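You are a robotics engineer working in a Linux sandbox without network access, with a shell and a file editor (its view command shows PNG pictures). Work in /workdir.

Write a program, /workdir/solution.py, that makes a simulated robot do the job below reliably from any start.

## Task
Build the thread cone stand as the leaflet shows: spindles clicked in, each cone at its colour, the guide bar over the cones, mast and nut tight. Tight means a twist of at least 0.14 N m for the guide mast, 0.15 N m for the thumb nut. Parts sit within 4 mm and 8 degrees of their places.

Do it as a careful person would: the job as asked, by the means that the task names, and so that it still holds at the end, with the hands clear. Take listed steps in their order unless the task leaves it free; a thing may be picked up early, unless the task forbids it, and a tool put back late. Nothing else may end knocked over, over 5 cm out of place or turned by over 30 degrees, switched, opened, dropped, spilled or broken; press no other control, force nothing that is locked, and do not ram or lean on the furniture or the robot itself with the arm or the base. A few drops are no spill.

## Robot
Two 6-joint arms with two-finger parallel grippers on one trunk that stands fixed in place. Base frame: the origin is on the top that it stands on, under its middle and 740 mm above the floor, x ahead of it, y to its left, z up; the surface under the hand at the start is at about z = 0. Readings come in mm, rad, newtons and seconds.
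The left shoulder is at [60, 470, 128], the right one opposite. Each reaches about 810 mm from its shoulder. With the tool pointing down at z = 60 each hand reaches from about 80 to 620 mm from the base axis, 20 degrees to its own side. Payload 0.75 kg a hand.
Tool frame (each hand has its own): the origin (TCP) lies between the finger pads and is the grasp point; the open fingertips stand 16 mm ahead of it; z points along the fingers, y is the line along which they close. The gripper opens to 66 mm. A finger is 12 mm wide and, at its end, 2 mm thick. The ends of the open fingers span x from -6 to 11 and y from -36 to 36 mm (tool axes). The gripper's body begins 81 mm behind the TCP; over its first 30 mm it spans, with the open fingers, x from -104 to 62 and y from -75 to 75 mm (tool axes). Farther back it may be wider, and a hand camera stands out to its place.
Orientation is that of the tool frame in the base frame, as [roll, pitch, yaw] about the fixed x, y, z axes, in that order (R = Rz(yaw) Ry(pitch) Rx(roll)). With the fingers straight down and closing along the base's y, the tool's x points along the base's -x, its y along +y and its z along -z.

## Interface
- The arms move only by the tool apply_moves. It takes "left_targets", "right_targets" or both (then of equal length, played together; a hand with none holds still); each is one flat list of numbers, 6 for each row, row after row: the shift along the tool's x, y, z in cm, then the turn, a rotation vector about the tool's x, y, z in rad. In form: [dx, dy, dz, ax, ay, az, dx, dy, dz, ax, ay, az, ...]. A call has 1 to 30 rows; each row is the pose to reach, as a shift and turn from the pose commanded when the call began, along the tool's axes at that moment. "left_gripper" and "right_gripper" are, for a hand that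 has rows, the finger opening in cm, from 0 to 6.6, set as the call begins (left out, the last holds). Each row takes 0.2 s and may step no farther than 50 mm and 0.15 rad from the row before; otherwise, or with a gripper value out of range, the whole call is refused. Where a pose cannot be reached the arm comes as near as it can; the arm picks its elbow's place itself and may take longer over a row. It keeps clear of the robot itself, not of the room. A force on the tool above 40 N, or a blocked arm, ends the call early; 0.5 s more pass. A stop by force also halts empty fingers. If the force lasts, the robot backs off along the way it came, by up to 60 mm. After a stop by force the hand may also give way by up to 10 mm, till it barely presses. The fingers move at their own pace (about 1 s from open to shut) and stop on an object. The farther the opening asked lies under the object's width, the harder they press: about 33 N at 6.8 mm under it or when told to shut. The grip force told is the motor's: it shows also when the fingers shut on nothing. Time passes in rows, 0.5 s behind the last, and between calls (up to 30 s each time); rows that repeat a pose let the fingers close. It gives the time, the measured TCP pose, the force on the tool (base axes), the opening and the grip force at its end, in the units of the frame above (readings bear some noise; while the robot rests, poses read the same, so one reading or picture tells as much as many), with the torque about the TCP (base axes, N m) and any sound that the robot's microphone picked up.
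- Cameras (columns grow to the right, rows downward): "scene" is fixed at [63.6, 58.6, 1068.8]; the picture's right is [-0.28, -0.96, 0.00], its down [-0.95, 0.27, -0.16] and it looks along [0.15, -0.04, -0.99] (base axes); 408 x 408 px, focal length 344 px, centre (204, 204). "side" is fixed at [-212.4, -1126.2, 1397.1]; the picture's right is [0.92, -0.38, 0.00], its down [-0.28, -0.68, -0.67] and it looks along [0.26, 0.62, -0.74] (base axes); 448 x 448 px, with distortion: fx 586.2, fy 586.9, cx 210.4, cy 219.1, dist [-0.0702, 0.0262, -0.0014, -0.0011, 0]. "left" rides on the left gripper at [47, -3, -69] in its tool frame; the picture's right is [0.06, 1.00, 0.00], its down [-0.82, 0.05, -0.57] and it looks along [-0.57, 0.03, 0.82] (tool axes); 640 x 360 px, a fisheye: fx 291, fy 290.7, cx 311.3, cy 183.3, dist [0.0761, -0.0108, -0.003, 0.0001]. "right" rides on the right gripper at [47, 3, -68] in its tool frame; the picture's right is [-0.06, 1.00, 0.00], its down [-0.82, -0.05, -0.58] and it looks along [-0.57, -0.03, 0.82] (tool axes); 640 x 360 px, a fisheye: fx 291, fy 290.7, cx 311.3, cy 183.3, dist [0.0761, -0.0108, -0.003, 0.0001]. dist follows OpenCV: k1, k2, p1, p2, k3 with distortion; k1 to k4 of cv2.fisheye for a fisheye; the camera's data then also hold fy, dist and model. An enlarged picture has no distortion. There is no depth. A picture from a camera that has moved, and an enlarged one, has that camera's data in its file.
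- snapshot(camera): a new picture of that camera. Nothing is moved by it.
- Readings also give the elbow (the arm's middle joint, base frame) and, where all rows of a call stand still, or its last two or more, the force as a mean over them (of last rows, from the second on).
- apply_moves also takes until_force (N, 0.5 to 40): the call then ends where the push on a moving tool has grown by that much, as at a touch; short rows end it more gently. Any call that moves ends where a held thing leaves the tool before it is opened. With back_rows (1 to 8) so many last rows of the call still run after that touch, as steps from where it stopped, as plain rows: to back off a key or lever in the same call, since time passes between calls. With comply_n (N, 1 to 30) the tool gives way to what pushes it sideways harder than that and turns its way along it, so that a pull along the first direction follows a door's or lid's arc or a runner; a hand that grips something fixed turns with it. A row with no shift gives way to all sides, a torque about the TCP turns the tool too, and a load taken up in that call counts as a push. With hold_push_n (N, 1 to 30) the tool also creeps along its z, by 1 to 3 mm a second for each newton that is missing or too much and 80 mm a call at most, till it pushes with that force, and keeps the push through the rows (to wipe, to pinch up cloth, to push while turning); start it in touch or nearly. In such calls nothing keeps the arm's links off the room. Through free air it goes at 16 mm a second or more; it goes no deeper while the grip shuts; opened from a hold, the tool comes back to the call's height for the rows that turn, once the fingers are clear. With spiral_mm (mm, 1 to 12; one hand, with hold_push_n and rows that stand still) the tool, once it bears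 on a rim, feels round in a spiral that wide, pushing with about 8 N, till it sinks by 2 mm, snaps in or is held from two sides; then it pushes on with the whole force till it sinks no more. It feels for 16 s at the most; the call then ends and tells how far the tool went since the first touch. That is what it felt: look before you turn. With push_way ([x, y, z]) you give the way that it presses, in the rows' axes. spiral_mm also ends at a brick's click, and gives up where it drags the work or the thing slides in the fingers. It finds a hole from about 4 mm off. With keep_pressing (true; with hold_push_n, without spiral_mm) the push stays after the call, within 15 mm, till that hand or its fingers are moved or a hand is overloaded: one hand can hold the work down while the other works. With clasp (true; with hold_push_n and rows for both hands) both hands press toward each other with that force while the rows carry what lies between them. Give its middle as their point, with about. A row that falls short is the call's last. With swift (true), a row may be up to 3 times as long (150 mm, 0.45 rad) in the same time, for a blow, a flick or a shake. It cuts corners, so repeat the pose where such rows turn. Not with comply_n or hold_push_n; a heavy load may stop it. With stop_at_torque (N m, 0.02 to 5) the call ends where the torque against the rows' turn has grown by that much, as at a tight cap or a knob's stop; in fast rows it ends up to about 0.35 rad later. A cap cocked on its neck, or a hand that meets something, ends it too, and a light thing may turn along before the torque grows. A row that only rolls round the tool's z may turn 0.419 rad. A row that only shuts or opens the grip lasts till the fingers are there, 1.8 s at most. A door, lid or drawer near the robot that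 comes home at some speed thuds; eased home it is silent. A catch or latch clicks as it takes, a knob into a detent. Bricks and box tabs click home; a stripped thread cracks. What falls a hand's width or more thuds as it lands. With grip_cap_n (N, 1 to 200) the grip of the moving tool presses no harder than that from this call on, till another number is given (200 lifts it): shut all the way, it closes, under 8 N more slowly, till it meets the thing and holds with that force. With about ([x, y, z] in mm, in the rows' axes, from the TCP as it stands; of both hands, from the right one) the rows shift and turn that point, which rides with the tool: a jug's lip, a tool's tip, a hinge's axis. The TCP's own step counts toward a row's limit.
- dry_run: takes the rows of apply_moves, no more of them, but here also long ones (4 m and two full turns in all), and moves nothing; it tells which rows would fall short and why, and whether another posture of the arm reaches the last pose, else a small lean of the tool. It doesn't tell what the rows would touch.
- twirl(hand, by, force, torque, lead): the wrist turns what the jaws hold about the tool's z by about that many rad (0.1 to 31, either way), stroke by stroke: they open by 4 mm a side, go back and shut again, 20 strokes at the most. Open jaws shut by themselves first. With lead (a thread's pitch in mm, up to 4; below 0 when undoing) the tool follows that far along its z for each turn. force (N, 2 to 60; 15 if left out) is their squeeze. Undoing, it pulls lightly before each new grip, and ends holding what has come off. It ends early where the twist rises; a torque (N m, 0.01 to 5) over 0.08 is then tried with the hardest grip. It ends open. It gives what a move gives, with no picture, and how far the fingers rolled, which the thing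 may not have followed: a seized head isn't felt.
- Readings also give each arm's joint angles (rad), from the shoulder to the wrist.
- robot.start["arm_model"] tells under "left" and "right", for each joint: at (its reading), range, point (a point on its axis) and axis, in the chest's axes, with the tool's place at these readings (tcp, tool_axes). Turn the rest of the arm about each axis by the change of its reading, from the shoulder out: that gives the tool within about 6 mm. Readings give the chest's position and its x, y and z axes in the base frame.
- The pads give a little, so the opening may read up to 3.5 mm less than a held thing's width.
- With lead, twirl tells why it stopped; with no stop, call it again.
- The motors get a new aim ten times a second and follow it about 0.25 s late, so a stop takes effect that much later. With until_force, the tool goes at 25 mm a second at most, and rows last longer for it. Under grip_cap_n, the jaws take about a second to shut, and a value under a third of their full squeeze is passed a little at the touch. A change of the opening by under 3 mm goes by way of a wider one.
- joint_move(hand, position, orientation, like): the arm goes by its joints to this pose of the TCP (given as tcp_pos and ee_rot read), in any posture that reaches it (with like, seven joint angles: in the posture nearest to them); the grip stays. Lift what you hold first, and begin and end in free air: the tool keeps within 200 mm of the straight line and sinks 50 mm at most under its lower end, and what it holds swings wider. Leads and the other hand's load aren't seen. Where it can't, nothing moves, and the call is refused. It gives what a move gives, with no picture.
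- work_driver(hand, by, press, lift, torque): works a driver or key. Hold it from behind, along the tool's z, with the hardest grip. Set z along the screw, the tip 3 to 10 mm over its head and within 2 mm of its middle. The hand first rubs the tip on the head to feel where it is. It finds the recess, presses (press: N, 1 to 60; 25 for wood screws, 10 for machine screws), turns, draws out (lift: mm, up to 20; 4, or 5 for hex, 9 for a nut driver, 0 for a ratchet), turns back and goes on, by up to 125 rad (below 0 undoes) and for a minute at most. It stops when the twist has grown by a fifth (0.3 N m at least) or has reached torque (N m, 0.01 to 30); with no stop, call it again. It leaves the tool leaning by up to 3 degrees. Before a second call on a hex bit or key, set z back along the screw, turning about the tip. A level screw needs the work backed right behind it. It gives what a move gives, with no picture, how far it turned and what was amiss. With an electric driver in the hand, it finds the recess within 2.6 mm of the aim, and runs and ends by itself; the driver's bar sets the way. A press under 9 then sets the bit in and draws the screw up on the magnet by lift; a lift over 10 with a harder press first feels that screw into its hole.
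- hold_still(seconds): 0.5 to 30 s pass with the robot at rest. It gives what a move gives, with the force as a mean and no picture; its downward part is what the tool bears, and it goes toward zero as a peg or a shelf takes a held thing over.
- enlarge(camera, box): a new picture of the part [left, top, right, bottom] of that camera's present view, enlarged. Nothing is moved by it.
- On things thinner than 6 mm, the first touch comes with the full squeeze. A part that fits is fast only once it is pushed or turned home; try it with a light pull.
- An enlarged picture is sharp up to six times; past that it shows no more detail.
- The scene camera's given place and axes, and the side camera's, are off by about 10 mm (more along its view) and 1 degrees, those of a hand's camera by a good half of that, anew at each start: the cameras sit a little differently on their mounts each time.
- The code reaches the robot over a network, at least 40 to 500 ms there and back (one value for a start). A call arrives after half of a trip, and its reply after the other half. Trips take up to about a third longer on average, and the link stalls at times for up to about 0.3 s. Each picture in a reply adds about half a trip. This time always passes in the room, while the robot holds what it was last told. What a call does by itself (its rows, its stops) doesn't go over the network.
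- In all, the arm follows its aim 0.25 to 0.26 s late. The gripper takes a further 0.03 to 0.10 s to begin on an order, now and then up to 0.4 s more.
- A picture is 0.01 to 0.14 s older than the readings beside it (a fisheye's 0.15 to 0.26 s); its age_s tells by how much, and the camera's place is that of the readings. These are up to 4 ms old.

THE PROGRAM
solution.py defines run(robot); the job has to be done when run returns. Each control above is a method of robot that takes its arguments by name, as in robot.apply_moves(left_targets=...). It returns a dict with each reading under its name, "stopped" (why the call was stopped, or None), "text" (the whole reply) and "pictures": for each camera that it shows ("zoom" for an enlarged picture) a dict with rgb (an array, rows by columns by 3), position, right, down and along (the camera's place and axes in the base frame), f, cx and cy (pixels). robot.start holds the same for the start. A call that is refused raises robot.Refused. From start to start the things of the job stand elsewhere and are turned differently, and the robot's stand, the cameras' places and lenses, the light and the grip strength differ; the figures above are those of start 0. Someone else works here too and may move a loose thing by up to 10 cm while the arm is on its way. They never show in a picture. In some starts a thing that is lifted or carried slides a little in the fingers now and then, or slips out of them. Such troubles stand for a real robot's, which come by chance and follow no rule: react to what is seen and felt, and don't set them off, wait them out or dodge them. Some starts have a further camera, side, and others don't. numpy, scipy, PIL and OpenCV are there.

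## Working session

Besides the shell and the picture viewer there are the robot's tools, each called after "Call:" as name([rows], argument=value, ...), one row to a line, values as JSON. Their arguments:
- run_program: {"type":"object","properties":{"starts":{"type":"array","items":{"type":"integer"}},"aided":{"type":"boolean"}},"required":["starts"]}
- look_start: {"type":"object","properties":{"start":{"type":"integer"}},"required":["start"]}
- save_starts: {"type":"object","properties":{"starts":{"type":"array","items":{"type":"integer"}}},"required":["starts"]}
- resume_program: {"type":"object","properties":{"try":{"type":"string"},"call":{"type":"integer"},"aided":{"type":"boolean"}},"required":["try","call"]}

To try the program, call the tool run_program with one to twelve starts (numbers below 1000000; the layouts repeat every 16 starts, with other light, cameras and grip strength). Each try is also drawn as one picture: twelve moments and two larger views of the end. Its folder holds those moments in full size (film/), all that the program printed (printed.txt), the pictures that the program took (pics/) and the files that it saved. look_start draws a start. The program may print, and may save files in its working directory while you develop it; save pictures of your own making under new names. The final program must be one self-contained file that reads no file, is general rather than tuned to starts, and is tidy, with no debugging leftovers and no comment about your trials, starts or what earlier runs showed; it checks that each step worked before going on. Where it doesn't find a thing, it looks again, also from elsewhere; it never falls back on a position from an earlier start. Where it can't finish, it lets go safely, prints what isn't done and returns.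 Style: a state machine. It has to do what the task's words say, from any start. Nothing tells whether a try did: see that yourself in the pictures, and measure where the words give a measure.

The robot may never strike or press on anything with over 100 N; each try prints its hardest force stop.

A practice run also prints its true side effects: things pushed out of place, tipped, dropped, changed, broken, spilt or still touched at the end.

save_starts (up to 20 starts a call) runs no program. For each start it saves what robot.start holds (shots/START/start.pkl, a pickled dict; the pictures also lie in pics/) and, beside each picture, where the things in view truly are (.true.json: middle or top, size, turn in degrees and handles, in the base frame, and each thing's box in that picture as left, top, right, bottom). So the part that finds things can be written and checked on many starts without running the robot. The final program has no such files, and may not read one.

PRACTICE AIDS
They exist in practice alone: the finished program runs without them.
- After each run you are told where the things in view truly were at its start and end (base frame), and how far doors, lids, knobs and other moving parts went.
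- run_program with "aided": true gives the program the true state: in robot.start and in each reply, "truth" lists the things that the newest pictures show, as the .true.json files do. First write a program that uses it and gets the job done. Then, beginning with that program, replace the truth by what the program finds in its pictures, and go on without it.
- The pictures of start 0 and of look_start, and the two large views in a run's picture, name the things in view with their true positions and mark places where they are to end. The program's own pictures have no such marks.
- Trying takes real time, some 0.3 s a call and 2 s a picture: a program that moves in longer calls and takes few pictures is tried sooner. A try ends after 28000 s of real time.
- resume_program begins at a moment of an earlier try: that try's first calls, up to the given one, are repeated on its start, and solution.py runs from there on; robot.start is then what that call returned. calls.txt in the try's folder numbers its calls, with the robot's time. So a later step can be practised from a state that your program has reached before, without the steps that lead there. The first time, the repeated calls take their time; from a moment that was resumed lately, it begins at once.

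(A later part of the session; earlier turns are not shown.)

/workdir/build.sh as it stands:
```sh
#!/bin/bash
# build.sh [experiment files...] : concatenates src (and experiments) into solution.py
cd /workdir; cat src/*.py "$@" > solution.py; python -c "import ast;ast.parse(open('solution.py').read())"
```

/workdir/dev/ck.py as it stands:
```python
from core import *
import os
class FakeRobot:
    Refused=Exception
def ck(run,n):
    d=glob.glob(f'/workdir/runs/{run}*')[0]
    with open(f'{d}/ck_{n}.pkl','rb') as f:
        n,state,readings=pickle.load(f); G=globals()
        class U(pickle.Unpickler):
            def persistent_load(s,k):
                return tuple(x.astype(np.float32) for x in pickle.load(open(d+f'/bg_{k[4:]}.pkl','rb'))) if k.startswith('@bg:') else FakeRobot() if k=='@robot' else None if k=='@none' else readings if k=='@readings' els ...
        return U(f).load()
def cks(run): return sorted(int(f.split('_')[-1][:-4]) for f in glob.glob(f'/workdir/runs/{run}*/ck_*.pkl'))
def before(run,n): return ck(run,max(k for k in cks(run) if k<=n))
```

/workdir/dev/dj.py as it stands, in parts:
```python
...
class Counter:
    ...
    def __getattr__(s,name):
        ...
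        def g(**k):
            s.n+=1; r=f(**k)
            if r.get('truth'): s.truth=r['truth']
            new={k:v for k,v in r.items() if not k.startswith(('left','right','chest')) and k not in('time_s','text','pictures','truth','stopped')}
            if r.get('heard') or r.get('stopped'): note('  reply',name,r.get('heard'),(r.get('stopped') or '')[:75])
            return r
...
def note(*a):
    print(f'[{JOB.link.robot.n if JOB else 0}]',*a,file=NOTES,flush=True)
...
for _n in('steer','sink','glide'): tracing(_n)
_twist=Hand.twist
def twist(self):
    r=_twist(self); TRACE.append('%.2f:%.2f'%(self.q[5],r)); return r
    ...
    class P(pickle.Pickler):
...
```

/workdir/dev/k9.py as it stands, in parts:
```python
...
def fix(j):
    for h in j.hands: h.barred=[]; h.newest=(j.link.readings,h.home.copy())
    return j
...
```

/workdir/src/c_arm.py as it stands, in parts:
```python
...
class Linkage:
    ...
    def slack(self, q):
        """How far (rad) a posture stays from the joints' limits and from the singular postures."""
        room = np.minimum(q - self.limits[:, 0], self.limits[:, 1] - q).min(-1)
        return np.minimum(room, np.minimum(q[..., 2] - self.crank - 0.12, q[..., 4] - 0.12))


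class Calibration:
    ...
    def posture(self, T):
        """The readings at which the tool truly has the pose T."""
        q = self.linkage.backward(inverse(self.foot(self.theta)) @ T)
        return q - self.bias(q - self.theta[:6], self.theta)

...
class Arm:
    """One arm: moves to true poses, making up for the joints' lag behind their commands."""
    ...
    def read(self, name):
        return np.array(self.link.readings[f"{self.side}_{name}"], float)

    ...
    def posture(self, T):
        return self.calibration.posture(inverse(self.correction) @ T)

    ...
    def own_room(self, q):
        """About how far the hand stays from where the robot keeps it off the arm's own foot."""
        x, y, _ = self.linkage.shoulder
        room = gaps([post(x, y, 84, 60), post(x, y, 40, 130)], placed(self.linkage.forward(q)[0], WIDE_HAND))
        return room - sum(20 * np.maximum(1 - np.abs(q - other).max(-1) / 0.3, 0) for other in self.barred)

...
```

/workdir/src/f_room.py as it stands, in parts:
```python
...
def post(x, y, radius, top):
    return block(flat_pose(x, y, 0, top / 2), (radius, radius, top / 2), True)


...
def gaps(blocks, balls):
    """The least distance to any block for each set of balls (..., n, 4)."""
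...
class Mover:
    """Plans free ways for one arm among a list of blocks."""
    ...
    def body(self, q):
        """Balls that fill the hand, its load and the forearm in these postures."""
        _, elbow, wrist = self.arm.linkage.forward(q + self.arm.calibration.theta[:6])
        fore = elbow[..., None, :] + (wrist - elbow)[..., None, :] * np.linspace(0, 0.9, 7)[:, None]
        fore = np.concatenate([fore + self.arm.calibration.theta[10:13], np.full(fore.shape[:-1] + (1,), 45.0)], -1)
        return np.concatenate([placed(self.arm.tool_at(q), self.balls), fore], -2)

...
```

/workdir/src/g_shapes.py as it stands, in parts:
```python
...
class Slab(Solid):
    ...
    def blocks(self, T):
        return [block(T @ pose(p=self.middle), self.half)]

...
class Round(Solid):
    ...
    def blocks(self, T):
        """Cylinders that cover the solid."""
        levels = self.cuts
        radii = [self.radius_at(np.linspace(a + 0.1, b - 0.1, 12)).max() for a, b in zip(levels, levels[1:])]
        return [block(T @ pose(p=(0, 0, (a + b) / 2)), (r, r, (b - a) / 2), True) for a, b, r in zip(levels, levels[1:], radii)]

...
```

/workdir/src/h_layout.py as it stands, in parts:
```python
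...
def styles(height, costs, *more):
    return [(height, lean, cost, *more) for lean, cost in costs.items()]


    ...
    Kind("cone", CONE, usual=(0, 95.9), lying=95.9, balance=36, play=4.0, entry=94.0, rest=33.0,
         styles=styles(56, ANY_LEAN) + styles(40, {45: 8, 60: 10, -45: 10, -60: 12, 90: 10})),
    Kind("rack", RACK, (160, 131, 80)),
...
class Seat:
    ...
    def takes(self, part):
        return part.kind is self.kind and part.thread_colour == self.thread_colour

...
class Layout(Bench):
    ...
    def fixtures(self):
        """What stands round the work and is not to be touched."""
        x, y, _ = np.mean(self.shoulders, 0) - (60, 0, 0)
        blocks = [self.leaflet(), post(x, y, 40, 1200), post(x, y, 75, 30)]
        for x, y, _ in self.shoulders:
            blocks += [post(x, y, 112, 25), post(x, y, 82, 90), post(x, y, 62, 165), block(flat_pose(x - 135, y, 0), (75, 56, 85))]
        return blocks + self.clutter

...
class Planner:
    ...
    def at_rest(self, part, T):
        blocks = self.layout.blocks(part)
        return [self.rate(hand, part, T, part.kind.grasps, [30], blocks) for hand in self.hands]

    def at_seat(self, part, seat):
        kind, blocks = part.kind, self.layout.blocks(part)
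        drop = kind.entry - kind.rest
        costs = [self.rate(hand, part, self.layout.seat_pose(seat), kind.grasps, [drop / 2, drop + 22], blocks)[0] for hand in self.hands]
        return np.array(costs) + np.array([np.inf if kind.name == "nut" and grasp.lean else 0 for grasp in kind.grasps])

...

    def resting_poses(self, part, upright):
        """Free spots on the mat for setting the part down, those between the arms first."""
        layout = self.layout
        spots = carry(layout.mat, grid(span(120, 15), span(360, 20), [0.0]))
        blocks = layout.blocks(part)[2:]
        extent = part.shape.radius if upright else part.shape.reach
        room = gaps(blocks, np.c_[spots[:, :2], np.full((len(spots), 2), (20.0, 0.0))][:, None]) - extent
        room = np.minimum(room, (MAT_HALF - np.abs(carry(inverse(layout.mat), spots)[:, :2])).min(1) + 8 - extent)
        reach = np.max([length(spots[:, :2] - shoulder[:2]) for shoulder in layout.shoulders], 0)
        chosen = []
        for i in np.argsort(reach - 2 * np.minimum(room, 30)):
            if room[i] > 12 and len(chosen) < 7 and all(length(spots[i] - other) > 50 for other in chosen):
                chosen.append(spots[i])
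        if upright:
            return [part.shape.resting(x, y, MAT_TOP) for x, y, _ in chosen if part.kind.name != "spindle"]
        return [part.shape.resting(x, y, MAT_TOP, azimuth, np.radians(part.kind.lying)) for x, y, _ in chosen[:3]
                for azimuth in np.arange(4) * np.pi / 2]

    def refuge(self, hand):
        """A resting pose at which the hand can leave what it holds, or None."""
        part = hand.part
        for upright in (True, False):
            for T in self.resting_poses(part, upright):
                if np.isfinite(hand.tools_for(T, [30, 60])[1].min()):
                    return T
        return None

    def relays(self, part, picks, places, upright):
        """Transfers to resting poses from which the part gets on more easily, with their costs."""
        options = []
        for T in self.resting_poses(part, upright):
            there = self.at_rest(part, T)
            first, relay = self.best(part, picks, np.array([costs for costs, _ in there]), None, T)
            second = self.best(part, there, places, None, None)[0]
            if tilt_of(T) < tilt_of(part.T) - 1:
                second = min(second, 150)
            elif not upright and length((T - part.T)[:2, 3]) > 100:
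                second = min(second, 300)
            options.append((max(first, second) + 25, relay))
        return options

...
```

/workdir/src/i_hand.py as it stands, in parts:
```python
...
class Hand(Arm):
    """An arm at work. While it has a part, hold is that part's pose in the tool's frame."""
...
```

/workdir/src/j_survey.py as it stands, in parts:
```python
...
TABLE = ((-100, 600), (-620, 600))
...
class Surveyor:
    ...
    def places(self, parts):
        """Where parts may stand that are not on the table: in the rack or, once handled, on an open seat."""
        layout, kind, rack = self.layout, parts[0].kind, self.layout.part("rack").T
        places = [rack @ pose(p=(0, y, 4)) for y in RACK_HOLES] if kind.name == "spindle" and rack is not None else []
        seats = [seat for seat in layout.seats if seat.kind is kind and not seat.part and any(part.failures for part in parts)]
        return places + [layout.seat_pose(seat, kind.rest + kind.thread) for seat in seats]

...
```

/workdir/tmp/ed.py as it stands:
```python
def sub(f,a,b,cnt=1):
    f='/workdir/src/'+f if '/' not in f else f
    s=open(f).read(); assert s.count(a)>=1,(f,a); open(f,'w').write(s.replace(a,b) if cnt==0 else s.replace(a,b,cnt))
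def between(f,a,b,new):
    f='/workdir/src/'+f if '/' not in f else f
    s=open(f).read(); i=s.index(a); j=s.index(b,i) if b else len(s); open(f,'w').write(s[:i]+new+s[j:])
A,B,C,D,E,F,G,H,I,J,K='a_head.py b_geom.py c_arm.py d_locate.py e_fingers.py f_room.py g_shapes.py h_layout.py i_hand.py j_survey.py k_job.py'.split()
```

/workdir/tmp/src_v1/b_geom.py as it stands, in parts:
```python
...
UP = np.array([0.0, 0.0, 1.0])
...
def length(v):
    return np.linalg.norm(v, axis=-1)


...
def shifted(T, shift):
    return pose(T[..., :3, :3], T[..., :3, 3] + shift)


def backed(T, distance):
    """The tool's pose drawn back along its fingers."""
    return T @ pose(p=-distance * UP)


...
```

```bash
cd /workdir/dev; cat > k10.py <<'EOF'
from k9 import *
for run in('027_start47','027_start45','027_start49'):
    j=fix(before(run,9999)); L=j.layout
    for p in L.parts:
        if p.kind.name=='cone' and not p.seat and p.T is not None:
            print(run,p,p.T[:3,3],p.T[:3,2],L.shoulders)
            for h in j.hands:
                if length(h.linkage.shoulder[:2]-p.T[:2,3])>700: continue
                for g in p.kind.grasps:
                    tools=p.T@p.shape.turns@g.T; ok=(tools[:,2,2]<-.45)&(np.abs(tools[:,2,1])<.4)
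                    if not ok.any(): continue
                    tools=tools[ok]; runs=np.stack([tools,backed(tools,45),shifted(tools,30*UP)],1); q=h.posture(runs); m=Mover(h,L.blocks(p),g.opening)
                    print('  ',h.side,g.height,round(np.degrees(g.lean)),'slack',h.linkage.slack(q).min(1).round(2),'room',gaps(m.blocks,m.body(q)).min(1).round(0),'own',h.own_room(q).min(1).round(0))
EOF
OMP_NUM_THREADS=1 timeout 550 python k10.py; grep -n "turns" ../src/g_shapes.py; grep -n "^CONE" -A3 ../src/g_shapes.py
```

```text
027_start47 red cone [ 170.17 -324.77   24.83] [-0.98 -0.13 -0.17] [array([ 53.14, 466.85, 126.25]), array([  58.27, -474.72,  126.16])]
   right 56 45 slack [0.19 0.25 0.32 0.39 0.46] room [-49. -41. -30. -18. -14.] own [-70. -57. -46. -36. -25.]
   right 56 60 slack [0.1  0.19 0.28 0.38 0.47] room [-52. -36. -24. -13.  -3.] own [-57. -46. -36. -27. -18.]
   right 56 -45 slack [-0.06 -0.05  0.19  0.39  0.46] room [-52. -43. -31. -19.  -7.] own [-76. -67. -55. -45. -32.]
   right 56 -60 slack [0.03 0.19 0.28 0.38 0.47] room [-52. -43. -31. -17.  -5.] own [-58. -46. -36. -28. -19.]
   right 40 45 slack [0.15 0.22 0.29 0.37 0.44] room [-47. -40. -30. -19. -11.] own [-67. -54. -43. -33. -22.]
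   right 40 60 slack [0.08 0.17 0.27 0.36 0.45] room [-48. -34. -22. -10.  -1.] own [-52. -40. -31. -23. -14.]
   right 40 -45 slack [-0.07 -0.03  0.22  0.36  0.44] room [-48. -40. -31. -20.  -8.] own [-77. -64. -53. -43. -31.]
   right 40 -60 slack [0.08 0.17 0.27 0.36 0.46] room [-49. -41. -29. -16.  -3.] own [-55. -42. -31. -24. -15.]
   right 40 90 slack [0.16 0.26 0.35 0.45 0.54] room [-21.  -7.   8.   4.  -1.] own [-28. -22. -12.  -4.   6.]
027_start45 cream cone [71.56 13.51 25.29] [ 0.25 -0.96 -0.13] [array([ 52.88, 460.77, 125.74]), array([  47.6 , -475.36,  126.37])]
   left 56 45 slack [-0.33 -0.35 -0.37 -0.39 -0.42] room [-10. -16. -18. -21. -27.] own [60. 60. 60. 60. 60.]
   left 56 60 slack [-0.14 -0.16 -0.18 -0.21 -0.23] room [-10. -13. -15. -17. -21.] own [60. 60. 60. 60. 60.]
   left 56 -45 slack [-0.33 -0.35 -0.37 -0.4  -0.42] room [-13. -16. -19. -21. -27.] own [60. 60. 60. 60. 60.]
   left 56 -60 slack [-0.15 -0.16 -0.19 -0.21 -0.23] room [ -9. -12. -13. -16. -30.] own [60. 60. 60. 60. 60.]
   left 40 45 slack [-0.33 -0.35 -0.38 -0.4  -0.42] room [ -7. -13. -17. -20. -25.] own [60. 60. 60. 60. 60.]
   left 40 60 slack [-0.15 -0.17 -0.19 -0.21 -0.24] room [ -8. -14. -16. -18. -24.] own [60. 60. 60. 60. 60.]
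   left 40 -45 slack [-0.34 -0.36 -0.38 -0.4  -0.43] room [-11. -15. -17. -21. -25.] own [60. 60. 60. 60. 60.]
   left 40 -60 slack [-0.15 -0.17 -0.19 -0.22 -0.24] room [-10. -13. -16. -17. -33.] own [60. 60. 60. 60. 60.]
   left 40 90 slack [0.57 0.57 0.55 0.52 0.48] room [ -8. -13. -20. -28. -61.] own [60. 60. 60. 60. 60.]
   right 56 45 slack [ 0.64  0.49  0.36  0.27 -0.03] room [-15. -10.  -6.  -5.  -7.] own [60. 60. 60. 60. 60.]
   right 56 60 slack [ 0.6   0.4   0.2  -0.01  0.  ] room [ -4.  -5.  -6.  -8. -10.] own [60. 60. 60. 60. 60.]
   right 56 -45 slack [ 0.64  0.49  0.35  0.05 -0.04] room [-4. -3. -4. -4. -5.] own [60. 60. 60. 60. 60.]
   right 56 -60 slack [ 0.6   0.41  0.2  -0.01  0.01] room [ -3.  -3.  -5.  -7. -10.] own [60. 60. 60. 60. 60.]
   right 40 45 slack [ 0.62  0.47  0.33  0.24 -0.06] room [-11. -12. -14. -16. -17.] own [60. 60. 60. 60. 60.]
   right 40 60 slack [ 0.6   0.4   0.2  -0.02  0.02] room [ -8. -12. -14. -16. -17.] own [60. 60. 60. 60. 60.]
   right 40 -45 slack [ 0.62  0.47  0.33  0.07 -0.07] room [-10. -13. -14. -15. -17.] own [60. 60. 60. 60. 60.]
   right 40 -60 slack [ 0.6   0.4   0.2  -0.01  0.02] room [-10. -12. -14. -15. -17.] own [60. 60. 60. 60. 60.]
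   right 40 90 slack [0.58 0.45 0.28 0.05 0.  ] room [ -8. -13. -20. -28. -29.] own [60. 60. 60. 60. 60.]
027_start49 cream cone [  6.16 129.53  21.54] [ 0.27 -0.96 -0.09] [array([ 55.31, 473.73, 124.4 ]), array([  78.76, -462.82,  126.22])]
   left 56 45 slack [ 0.03 -0.01 -0.07 -0.16 -0.28] room [-58. -56. -53. -52. -65.] own [60. 60. 60. 60. 60.]
   left 56 60 slack [0.38 0.34 0.29 0.21 0.12] room [-58. -57. -54. -62. -74.] own [60. 60. 60. 60. 60.]
   left 56 -45 slack [-0.05 -0.   -0.07 -0.15 -0.26] room [-53. -54. -52. -57. -66.] own [60. 60. 60. 60. 60.]
   left 56 -60 slack [-0.09  0.05  0.18  0.22  0.13] room [-51. -52. -50. -63. -72.] own [60. 60. 60. 60. 60.]
   left 40 45 slack [ 0.1   0.06  0.01 -0.06 -0.15] room [-56. -60. -54. -55. -71.] own [60. 60. 60. 60. 60.]
   left 40 60 slack [0.42 0.38 0.33 0.26 0.18] room [-43. -51. -50. -69. -73.] own [60. 60. 60. 60. 60.]
   left 40 -45 slack [-0.07  0.06  0.01 -0.06 -0.14] room [-51. -53. -51. -56. -73.] own [60. 60. 60. 60. 60.]
   left 40 -60 slack [-0.08  0.05  0.18  0.27  0.18] room [-53. -53. -52. -70. -72.] own [60. 60. 60. 60. 60.]
   left 40 90 slack [0.89 0.91 0.9  0.85 0.77] room [ -3. -17. -43. -63. -54.] own [60. 60. 60. 60. 60.]
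   right 56 45 slack [ 0.35  0.19  0.02 -0.08  0.04] room [-58. -56. -53. -52. -56.] own [60. 60. 60. 60. 60.]
   right 56 60 slack [ 0.47  0.31  0.18 -0.15  0.17] room [-58. -57. -54. -59. -62.] own [60. 60. 60. 60. 60.]
   right 56 -45 slack [ 0.35  0.19  0.02 -0.09  0.04] room [-53. -54. -52. -57. -56.] own [60. 60. 60. 60. 60.]
   right 56 -60 slack [0.47 0.32 0.18 0.12 0.18] room [-51. -52. -50. -62. -64.] own [60. 60. 60. 60. 60.]
   right 40 45 slack [ 0.34  0.18  0.01 -0.12  0.03] room [-56. -60. -54. -55. -57.] own [60. 60. 60. 60. 60.]
   right 40 60 slack [ 0.48  0.33  0.21 -0.15  0.2 ] room [-43. -51. -50. -69. -73.] own [60. 60. 60. 60. 60.]
   right 40 -45 slack [ 0.34  0.18  0.01 -0.13  0.02] room [-51. -53. -51. -56. -55.] own [60. 60. 60. 60. 60.]
   right 40 -60 slack [0.49 0.34 0.22 0.16 0.21] room [-53. -53. -52. -69. -72.] own [60. 60. 60. 60. 60.]
   right 40 90 slack [ 0.35  0.26  0.16  0.02 -0.08] room [ -3. -32. -62. -70. -54.] own [60. 60. 60. 60. 60.]
6:    """A shape that stands on its origin. It looks the same after each of its turns about z."""
8:    def __init__(self, radius, height, turns):
11:        self.turns = pose(about(2, turns))
222:def freedom(T, pivot, shifts=(), turns=()):
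223:    """Columns of likely nudges of T: the given shifts, and the given turns about the pivot."""
224:    return np.array([np.r_[shift, 0, 0, 0] for shift in shifts] + [np.r_[np.cross(w, T[:3, 3] - pivot), w] for w in turns]).T
276:CONE = Round([(17.5, 0), (17.5, 5), (21, 5), (23.5, 10), (17.5, 68), (15.2, 72), (9, 72), (8, 82)], [(14, 0), (4.3, 82)],
277-             (30, 50, 72), 0.3)
278-NUT = Round([(13.8, 0), (13.8, 13), (12, 16)])
279-BAR = Slab(20, 264, 9, [(0, 3.5)] + [(y, 6) for y in SEATS])
```

```bash
cd /workdir/tmp; python - <<'EOF'
from ed import *
sub(H,"styles(40, {45: 8, 60: 10, -45: 10, -60: 12, 90: 10})),","styles(40, {45: 8, 60: 10, -45: 10, -60: 12})\n         + styles(32, {90: 10, 115: 12, 135: 16, -90: 12, -115: 14}, 6.0)),")
sub(H,"post(x, y, 75, 30)]","post(x, y, 62, 30)]")
EOF
cd ../dev; OMP_NUM_THREADS=1 timeout 550 python k9.py
```

```text
027_start47
   5s
   !!no hand can bring the red cone to its seat
027_start45
   5s
   r red cone @[ 260. -389.] t1 (56,15) own 57 -> red cone at -50 mm
   r cream cone @[ 186. -467.] t0 (56,15) own 16 -> cream cone at +118 mm
   r black cone @[ 307. -303.] t1 (56,15) own 60 -> black cone at -118 mm
027_start45
   1s
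   r cream cone @[72. 14.] t98 (56,-45) own 60 -> cream cone at +118 mm
027_start49
   5s
   l cream cone @[  6. 130.] t95 (32,-115) own 60 -> (array([396., 212.]), 96)
   l cream cone @[396. 212.] t96 (40,60) own 60 -> cream cone at +118 mm
027_start55
   6s
   r red cone @[ 217. -327.] t1 (56,15) own 50 -> red cone at -50 mm
   r cream cone @[ 195. -455.] t1 (56,15) own 15 -> cream cone at +118 mm
   r black cone @[ 303. -328.] t1 (56,15) own 60 -> black cone at -118 mm
44
   4s
   l adapter @[-52. 301.] t0 (23,15) own 27 -> (array([172.,  58.]), 0)
   r adapter @[172.  58.] t0 (23,30) own 60 -> adapter at -50 mm
```

```bash
cd /workdir/dev; sed -i "s/for run in('027_start47','027_start45','027_start49')/for run in('027_start47',)/" k10.py; OMP_NUM_THREADS=1 timeout 550 python k10.py | grep -v " 56 \| 40 "; cat > k11.py <<'EOF'
from k9 import *
j=fix(before('027_start47',9999)); L=j.layout; P=j.planner
p=[p for p in L.parts if str(p)=='red cone'][0]; seat=[s for s in L.seats if s.takes(p)][0]
print([(g.height,round(np.degrees(g.lean))) for g in p.kind.grasps])
picks=P.at_rest(p,p.T); print(picks[1][0]); places=P.at_seat(p,seat); print(places)
for T in P.resting_poses(p,False): print(T[:3,3],T[:3,2],P.at_rest(p,T)[1][0].round())
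EOF
OMP_NUM_THREADS=1 timeout 550 python k11.py
```

```text
027_start47 red cone [ 170.17 -324.77   24.83] [-0.98 -0.13 -0.17] [array([ 53.14, 466.85, 126.25]), array([  58.27, -474.72,  126.16])]
   right 32 90 slack [0.19 0.27 0.37 0.46 0.56] room [-21.  -0.  13.   8.   3.] own [-24. -16.  -6.   2.  12.]
   right 32 115 slack [-0.07  0.23  0.51  0.6   0.68] room [-4.  9. 14.  9.  4.] own [-4.  3. 10. 18. 25.]
   right 32 135 slack [-0.04  0.04  0.28  0.49  0.68] room [ 3.  8. 14.  8.  3.] own [14. 16. 21. 25. 28.]
   right 32 -90 slack [0.19 0.28 0.37 0.47 0.56] room [-22.  -7.   9.   7.   2.] own [-25. -17.  -7.   2.  12.]
   right 32 -115 slack [0.41 0.47 0.53 0.61 0.68] room [ 3.  8. 14.  8.  3.] own [-6.  2.  9. 17. 24.]
[(56, 0), (56, 15), (56, 30), (56, 45), (56, 60), (56, -15), (56, -30), (56, -45), (56, -60), (40, 45), (40, 60), (40, -45), (40, -60), (32, 90), (32, 115), (32, 135), (32, -90), (32, -115)]
[  inf   inf   inf   inf   inf   inf   inf   inf   inf   inf   inf   inf   inf 28.5   7.08  8.32 30.56  7.45]
[[  inf   inf   inf   inf 35.11   inf   inf   inf 34.21   inf   inf   inf   inf   inf   inf   inf   inf   inf]
 [ 7.09  3.    7.08 23.76 24.22  8.85  4.74  7.57 23.61   inf   inf 22.49   inf   inf   inf   inf   inf   inf]]
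[295.16 172.78  33.4 ] [ 0.99  0.   -0.1 ] [inf inf inf inf inf inf inf inf inf inf inf inf inf inf inf inf inf inf]
[335.95 132.    33.4 ] [ 0.    0.99 -0.1 ] [inf inf inf inf inf inf inf inf inf inf inf inf inf inf inf inf inf inf]
[376.73 172.78  33.4 ] [-0.99  0.   -0.1 ] [inf inf inf inf inf inf inf inf inf inf inf inf inf inf inf inf inf inf]
[335.95 213.57  33.4 ] [-0.   -0.99 -0.1 ] [inf inf inf inf inf inf inf inf inf inf inf inf inf inf inf inf inf inf]
[355.28 192.44  33.4 ] [ 0.99  0.   -0.1 ] [inf inf inf inf inf inf inf inf inf inf inf inf inf inf inf inf inf inf]
[396.06 151.65  33.4 ] [ 0.    0.99 -0.1 ] [inf inf inf inf inf inf inf inf inf inf inf inf inf inf inf inf inf inf]
[436.84 192.44  33.4 ] [-0.99  0.   -0.1 ] [inf inf inf inf inf inf inf inf inf inf inf inf inf inf inf inf inf inf]
[396.06 233.22  33.4 ] [-0.   -0.99 -0.1 ] [inf inf inf inf inf inf inf inf inf inf inf inf inf inf inf inf inf inf]
[295.51 232.78  33.4 ] [ 0.99  0.   -0.1 ] [inf inf inf inf inf inf inf inf inf inf inf inf inf inf inf inf inf inf]
[336.29 192.    33.4 ] [ 0.    0.99 -0.1 ] [inf inf inf inf inf inf inf inf inf inf inf inf inf inf inf inf inf inf]
[377.08 232.78  33.4 ] [-0.99  0.   -0.1 ] [inf inf inf inf inf inf inf inf inf inf inf inf inf inf inf inf inf inf]
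[336.29 273.57  33.4 ] [-0.   -0.99 -0.1 ] [inf inf inf inf inf inf inf inf inf inf inf inf inf inf inf inf inf inf]
```

```bash
cd /workdir/tmp; python - <<'EOF'
from ed import *
sub(H,'''    def resting_poses(self, part, upright):
        """Free spots on the mat for setting the part down, those between the arms first."""''','''    def resting_poses(self, part, upright, hands):
        """Free spots on the mat for setting the part down, those in easy reach of the hands first."""''')
sub(H,'''        reach = np.max([length(spots[:, :2] - shoulder[:2]) for shoulder in layout.shoulders], 0)''','''        reach = np.max([np.abs(length(spots[:, :2] - hand.linkage.shoulder[:2]) - 340) for hand in hands], 0)''')
sub(H,"for T in self.resting_poses(part, upright):\n                if","for T in self.resting_poses(part, upright, [hand]):\n                if")
sub(H,"def relays(self, part, picks, places, upright):","def relays(self, part, picks, places, upright, between):")
sub(H,'''        options = []
        for T in self.resting_poses(part, upright):''','''        able = [hand for hand, (costs, _) in zip(self.hands, picks) if np.isfinite(costs.min())]
        options = []
        for T in self.resting_poses(part, upright, self.hands if between else able[:1]) if able else ():''')
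sub(H,'''        for upright in (True, False):
            for seat, part in pairs[:4]:
                if min(cost for cost, _ in options) > (100 if upright else 140):
                    options += self.relays(part, picks[part], places[seat], upright)''','''        for upright, between, enough in ((True, True, 100), (True, False, 120), (False, False, 140), (False, True, 140)):
            for seat, part in pairs[:4]:
                if min(cost for cost, _ in options) > enough:
                    options += self.relays(part, picks[part], places[seat], upright, between)''')
EOF
cd ../dev; OMP_NUM_THREADS=1 timeout 550 python k9.py; sed -n '/def next_transfer/,$p' ../src/h_layout.py
```

```text
027_start47
   7s
   r red cone @[ 170. -325.] t100 (32,115) own 10 -> (array([ 423., -429.]), 96)
   r red cone @[ 423. -429.] t96 (56,-45) own 60 -> red cone at -50 mm
027_start45
   5s
   r red cone @[ 260. -389.] t1 (56,15) own 57 -> red cone at -50 mm
   r cream cone @[ 186. -467.] t0 (56,15) own 16 -> cream cone at +118 mm
   r black cone @[ 307. -303.] t1 (56,15) own 60 -> black cone at -118 mm
027_start45
   1s
   r cream cone @[72. 14.] t98 (56,-45) own 60 -> cream cone at +118 mm
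027_start49
   7s
   l cream cone @[  6. 130.] t95 (32,-115) own 60 -> (array([336., 231.]), 96)
   l cream cone @[336. 231.] t96 (40,45) own 60 -> cream cone at +118 mm
027_start55
   5s
   r red cone @[ 217. -327.] t1 (56,15) own 50 -> red cone at -50 mm
   r cream cone @[ 195. -455.] t1 (56,15) own 15 -> cream cone at +118 mm
   r black cone @[ 303. -328.] t1 (56,15) own 60 -> black cone at -118 mm
44
   4s
   l adapter @[-52. 301.] t0 (23,15) own 27 -> (array([172.,  58.]), 0)
   r adapter @[172.  58.] t0 (23,30) own 60 -> adapter at -50 mm
    def next_transfer(self, seats, parts):
        """The best transfer toward one of the seats, by way of a resting pose if there is no direct one."""
        pairs = [(seat, part) for seat in seats for part in parts if seat.takes(part)]
        picks = {part: self.at_rest(part, part.T) for part in {part for _, part in pairs}}
        places = {seat: self.at_seat(part, seat) for seat, part in dict(pairs).items()}
        options = []
        for seat, part in pairs:
            cost, transfer = self.best(part, picks[part], places[seat], seat, None)
            options.append((cost + 8 * seats.index(seat) + 10 * part.failures, transfer))
        cost, transfer = min(options, key=lambda option: option[0])
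        if cost < 75:
            return transfer
        pairs.sort(key=lambda pair: np.min([costs for costs, _ in picks[pair[1]]]) + 10 * pair[1].failures)
        for upright, between, enough in ((True, True, 100), (True, False, 120), (False, False, 140), (False, True, 140)):
            for seat, part in pairs[:4]:
                if min(cost for cost, _ in options) > enough:
                    options += self.relays(part, picks[part], places[seat], upright, between)
        cost, transfer = min(options, key=lambda option: option[0])
        if not np.isfinite(cost):
            raise Trouble(f"no hand can bring the {pairs[0][1]} to its seat")
        return transfer
```

```bash
cd /workdir; python - <<'EOF'
s=open('dev/dj.py').read()
s=s.replace("            if r.get('heard') or","            if name=='dry_run' and 'short' in r['text']: note('  DRY',r['text'][:150])\n            if r.get('heard') or")
s=s.replace("_twist=Hand.twist\n","""_follow=Arm.follow
def follow(self,path,grip=None,free=True,**k):
    _follow(self,path,grip,free,**k)
    if free and len(path) and np.abs(path[-1]-self.q).max()>.022: note('  MISS',(path[-1]-self.q)*1000,self.learnt_lag.ravel()*1000)
Arm.follow=follow
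_twist=Hand.twist
""")
open('dev/dj.py','w').write(s)
EOF
./build.sh dev/dj.py
```

```text
(no output)
```

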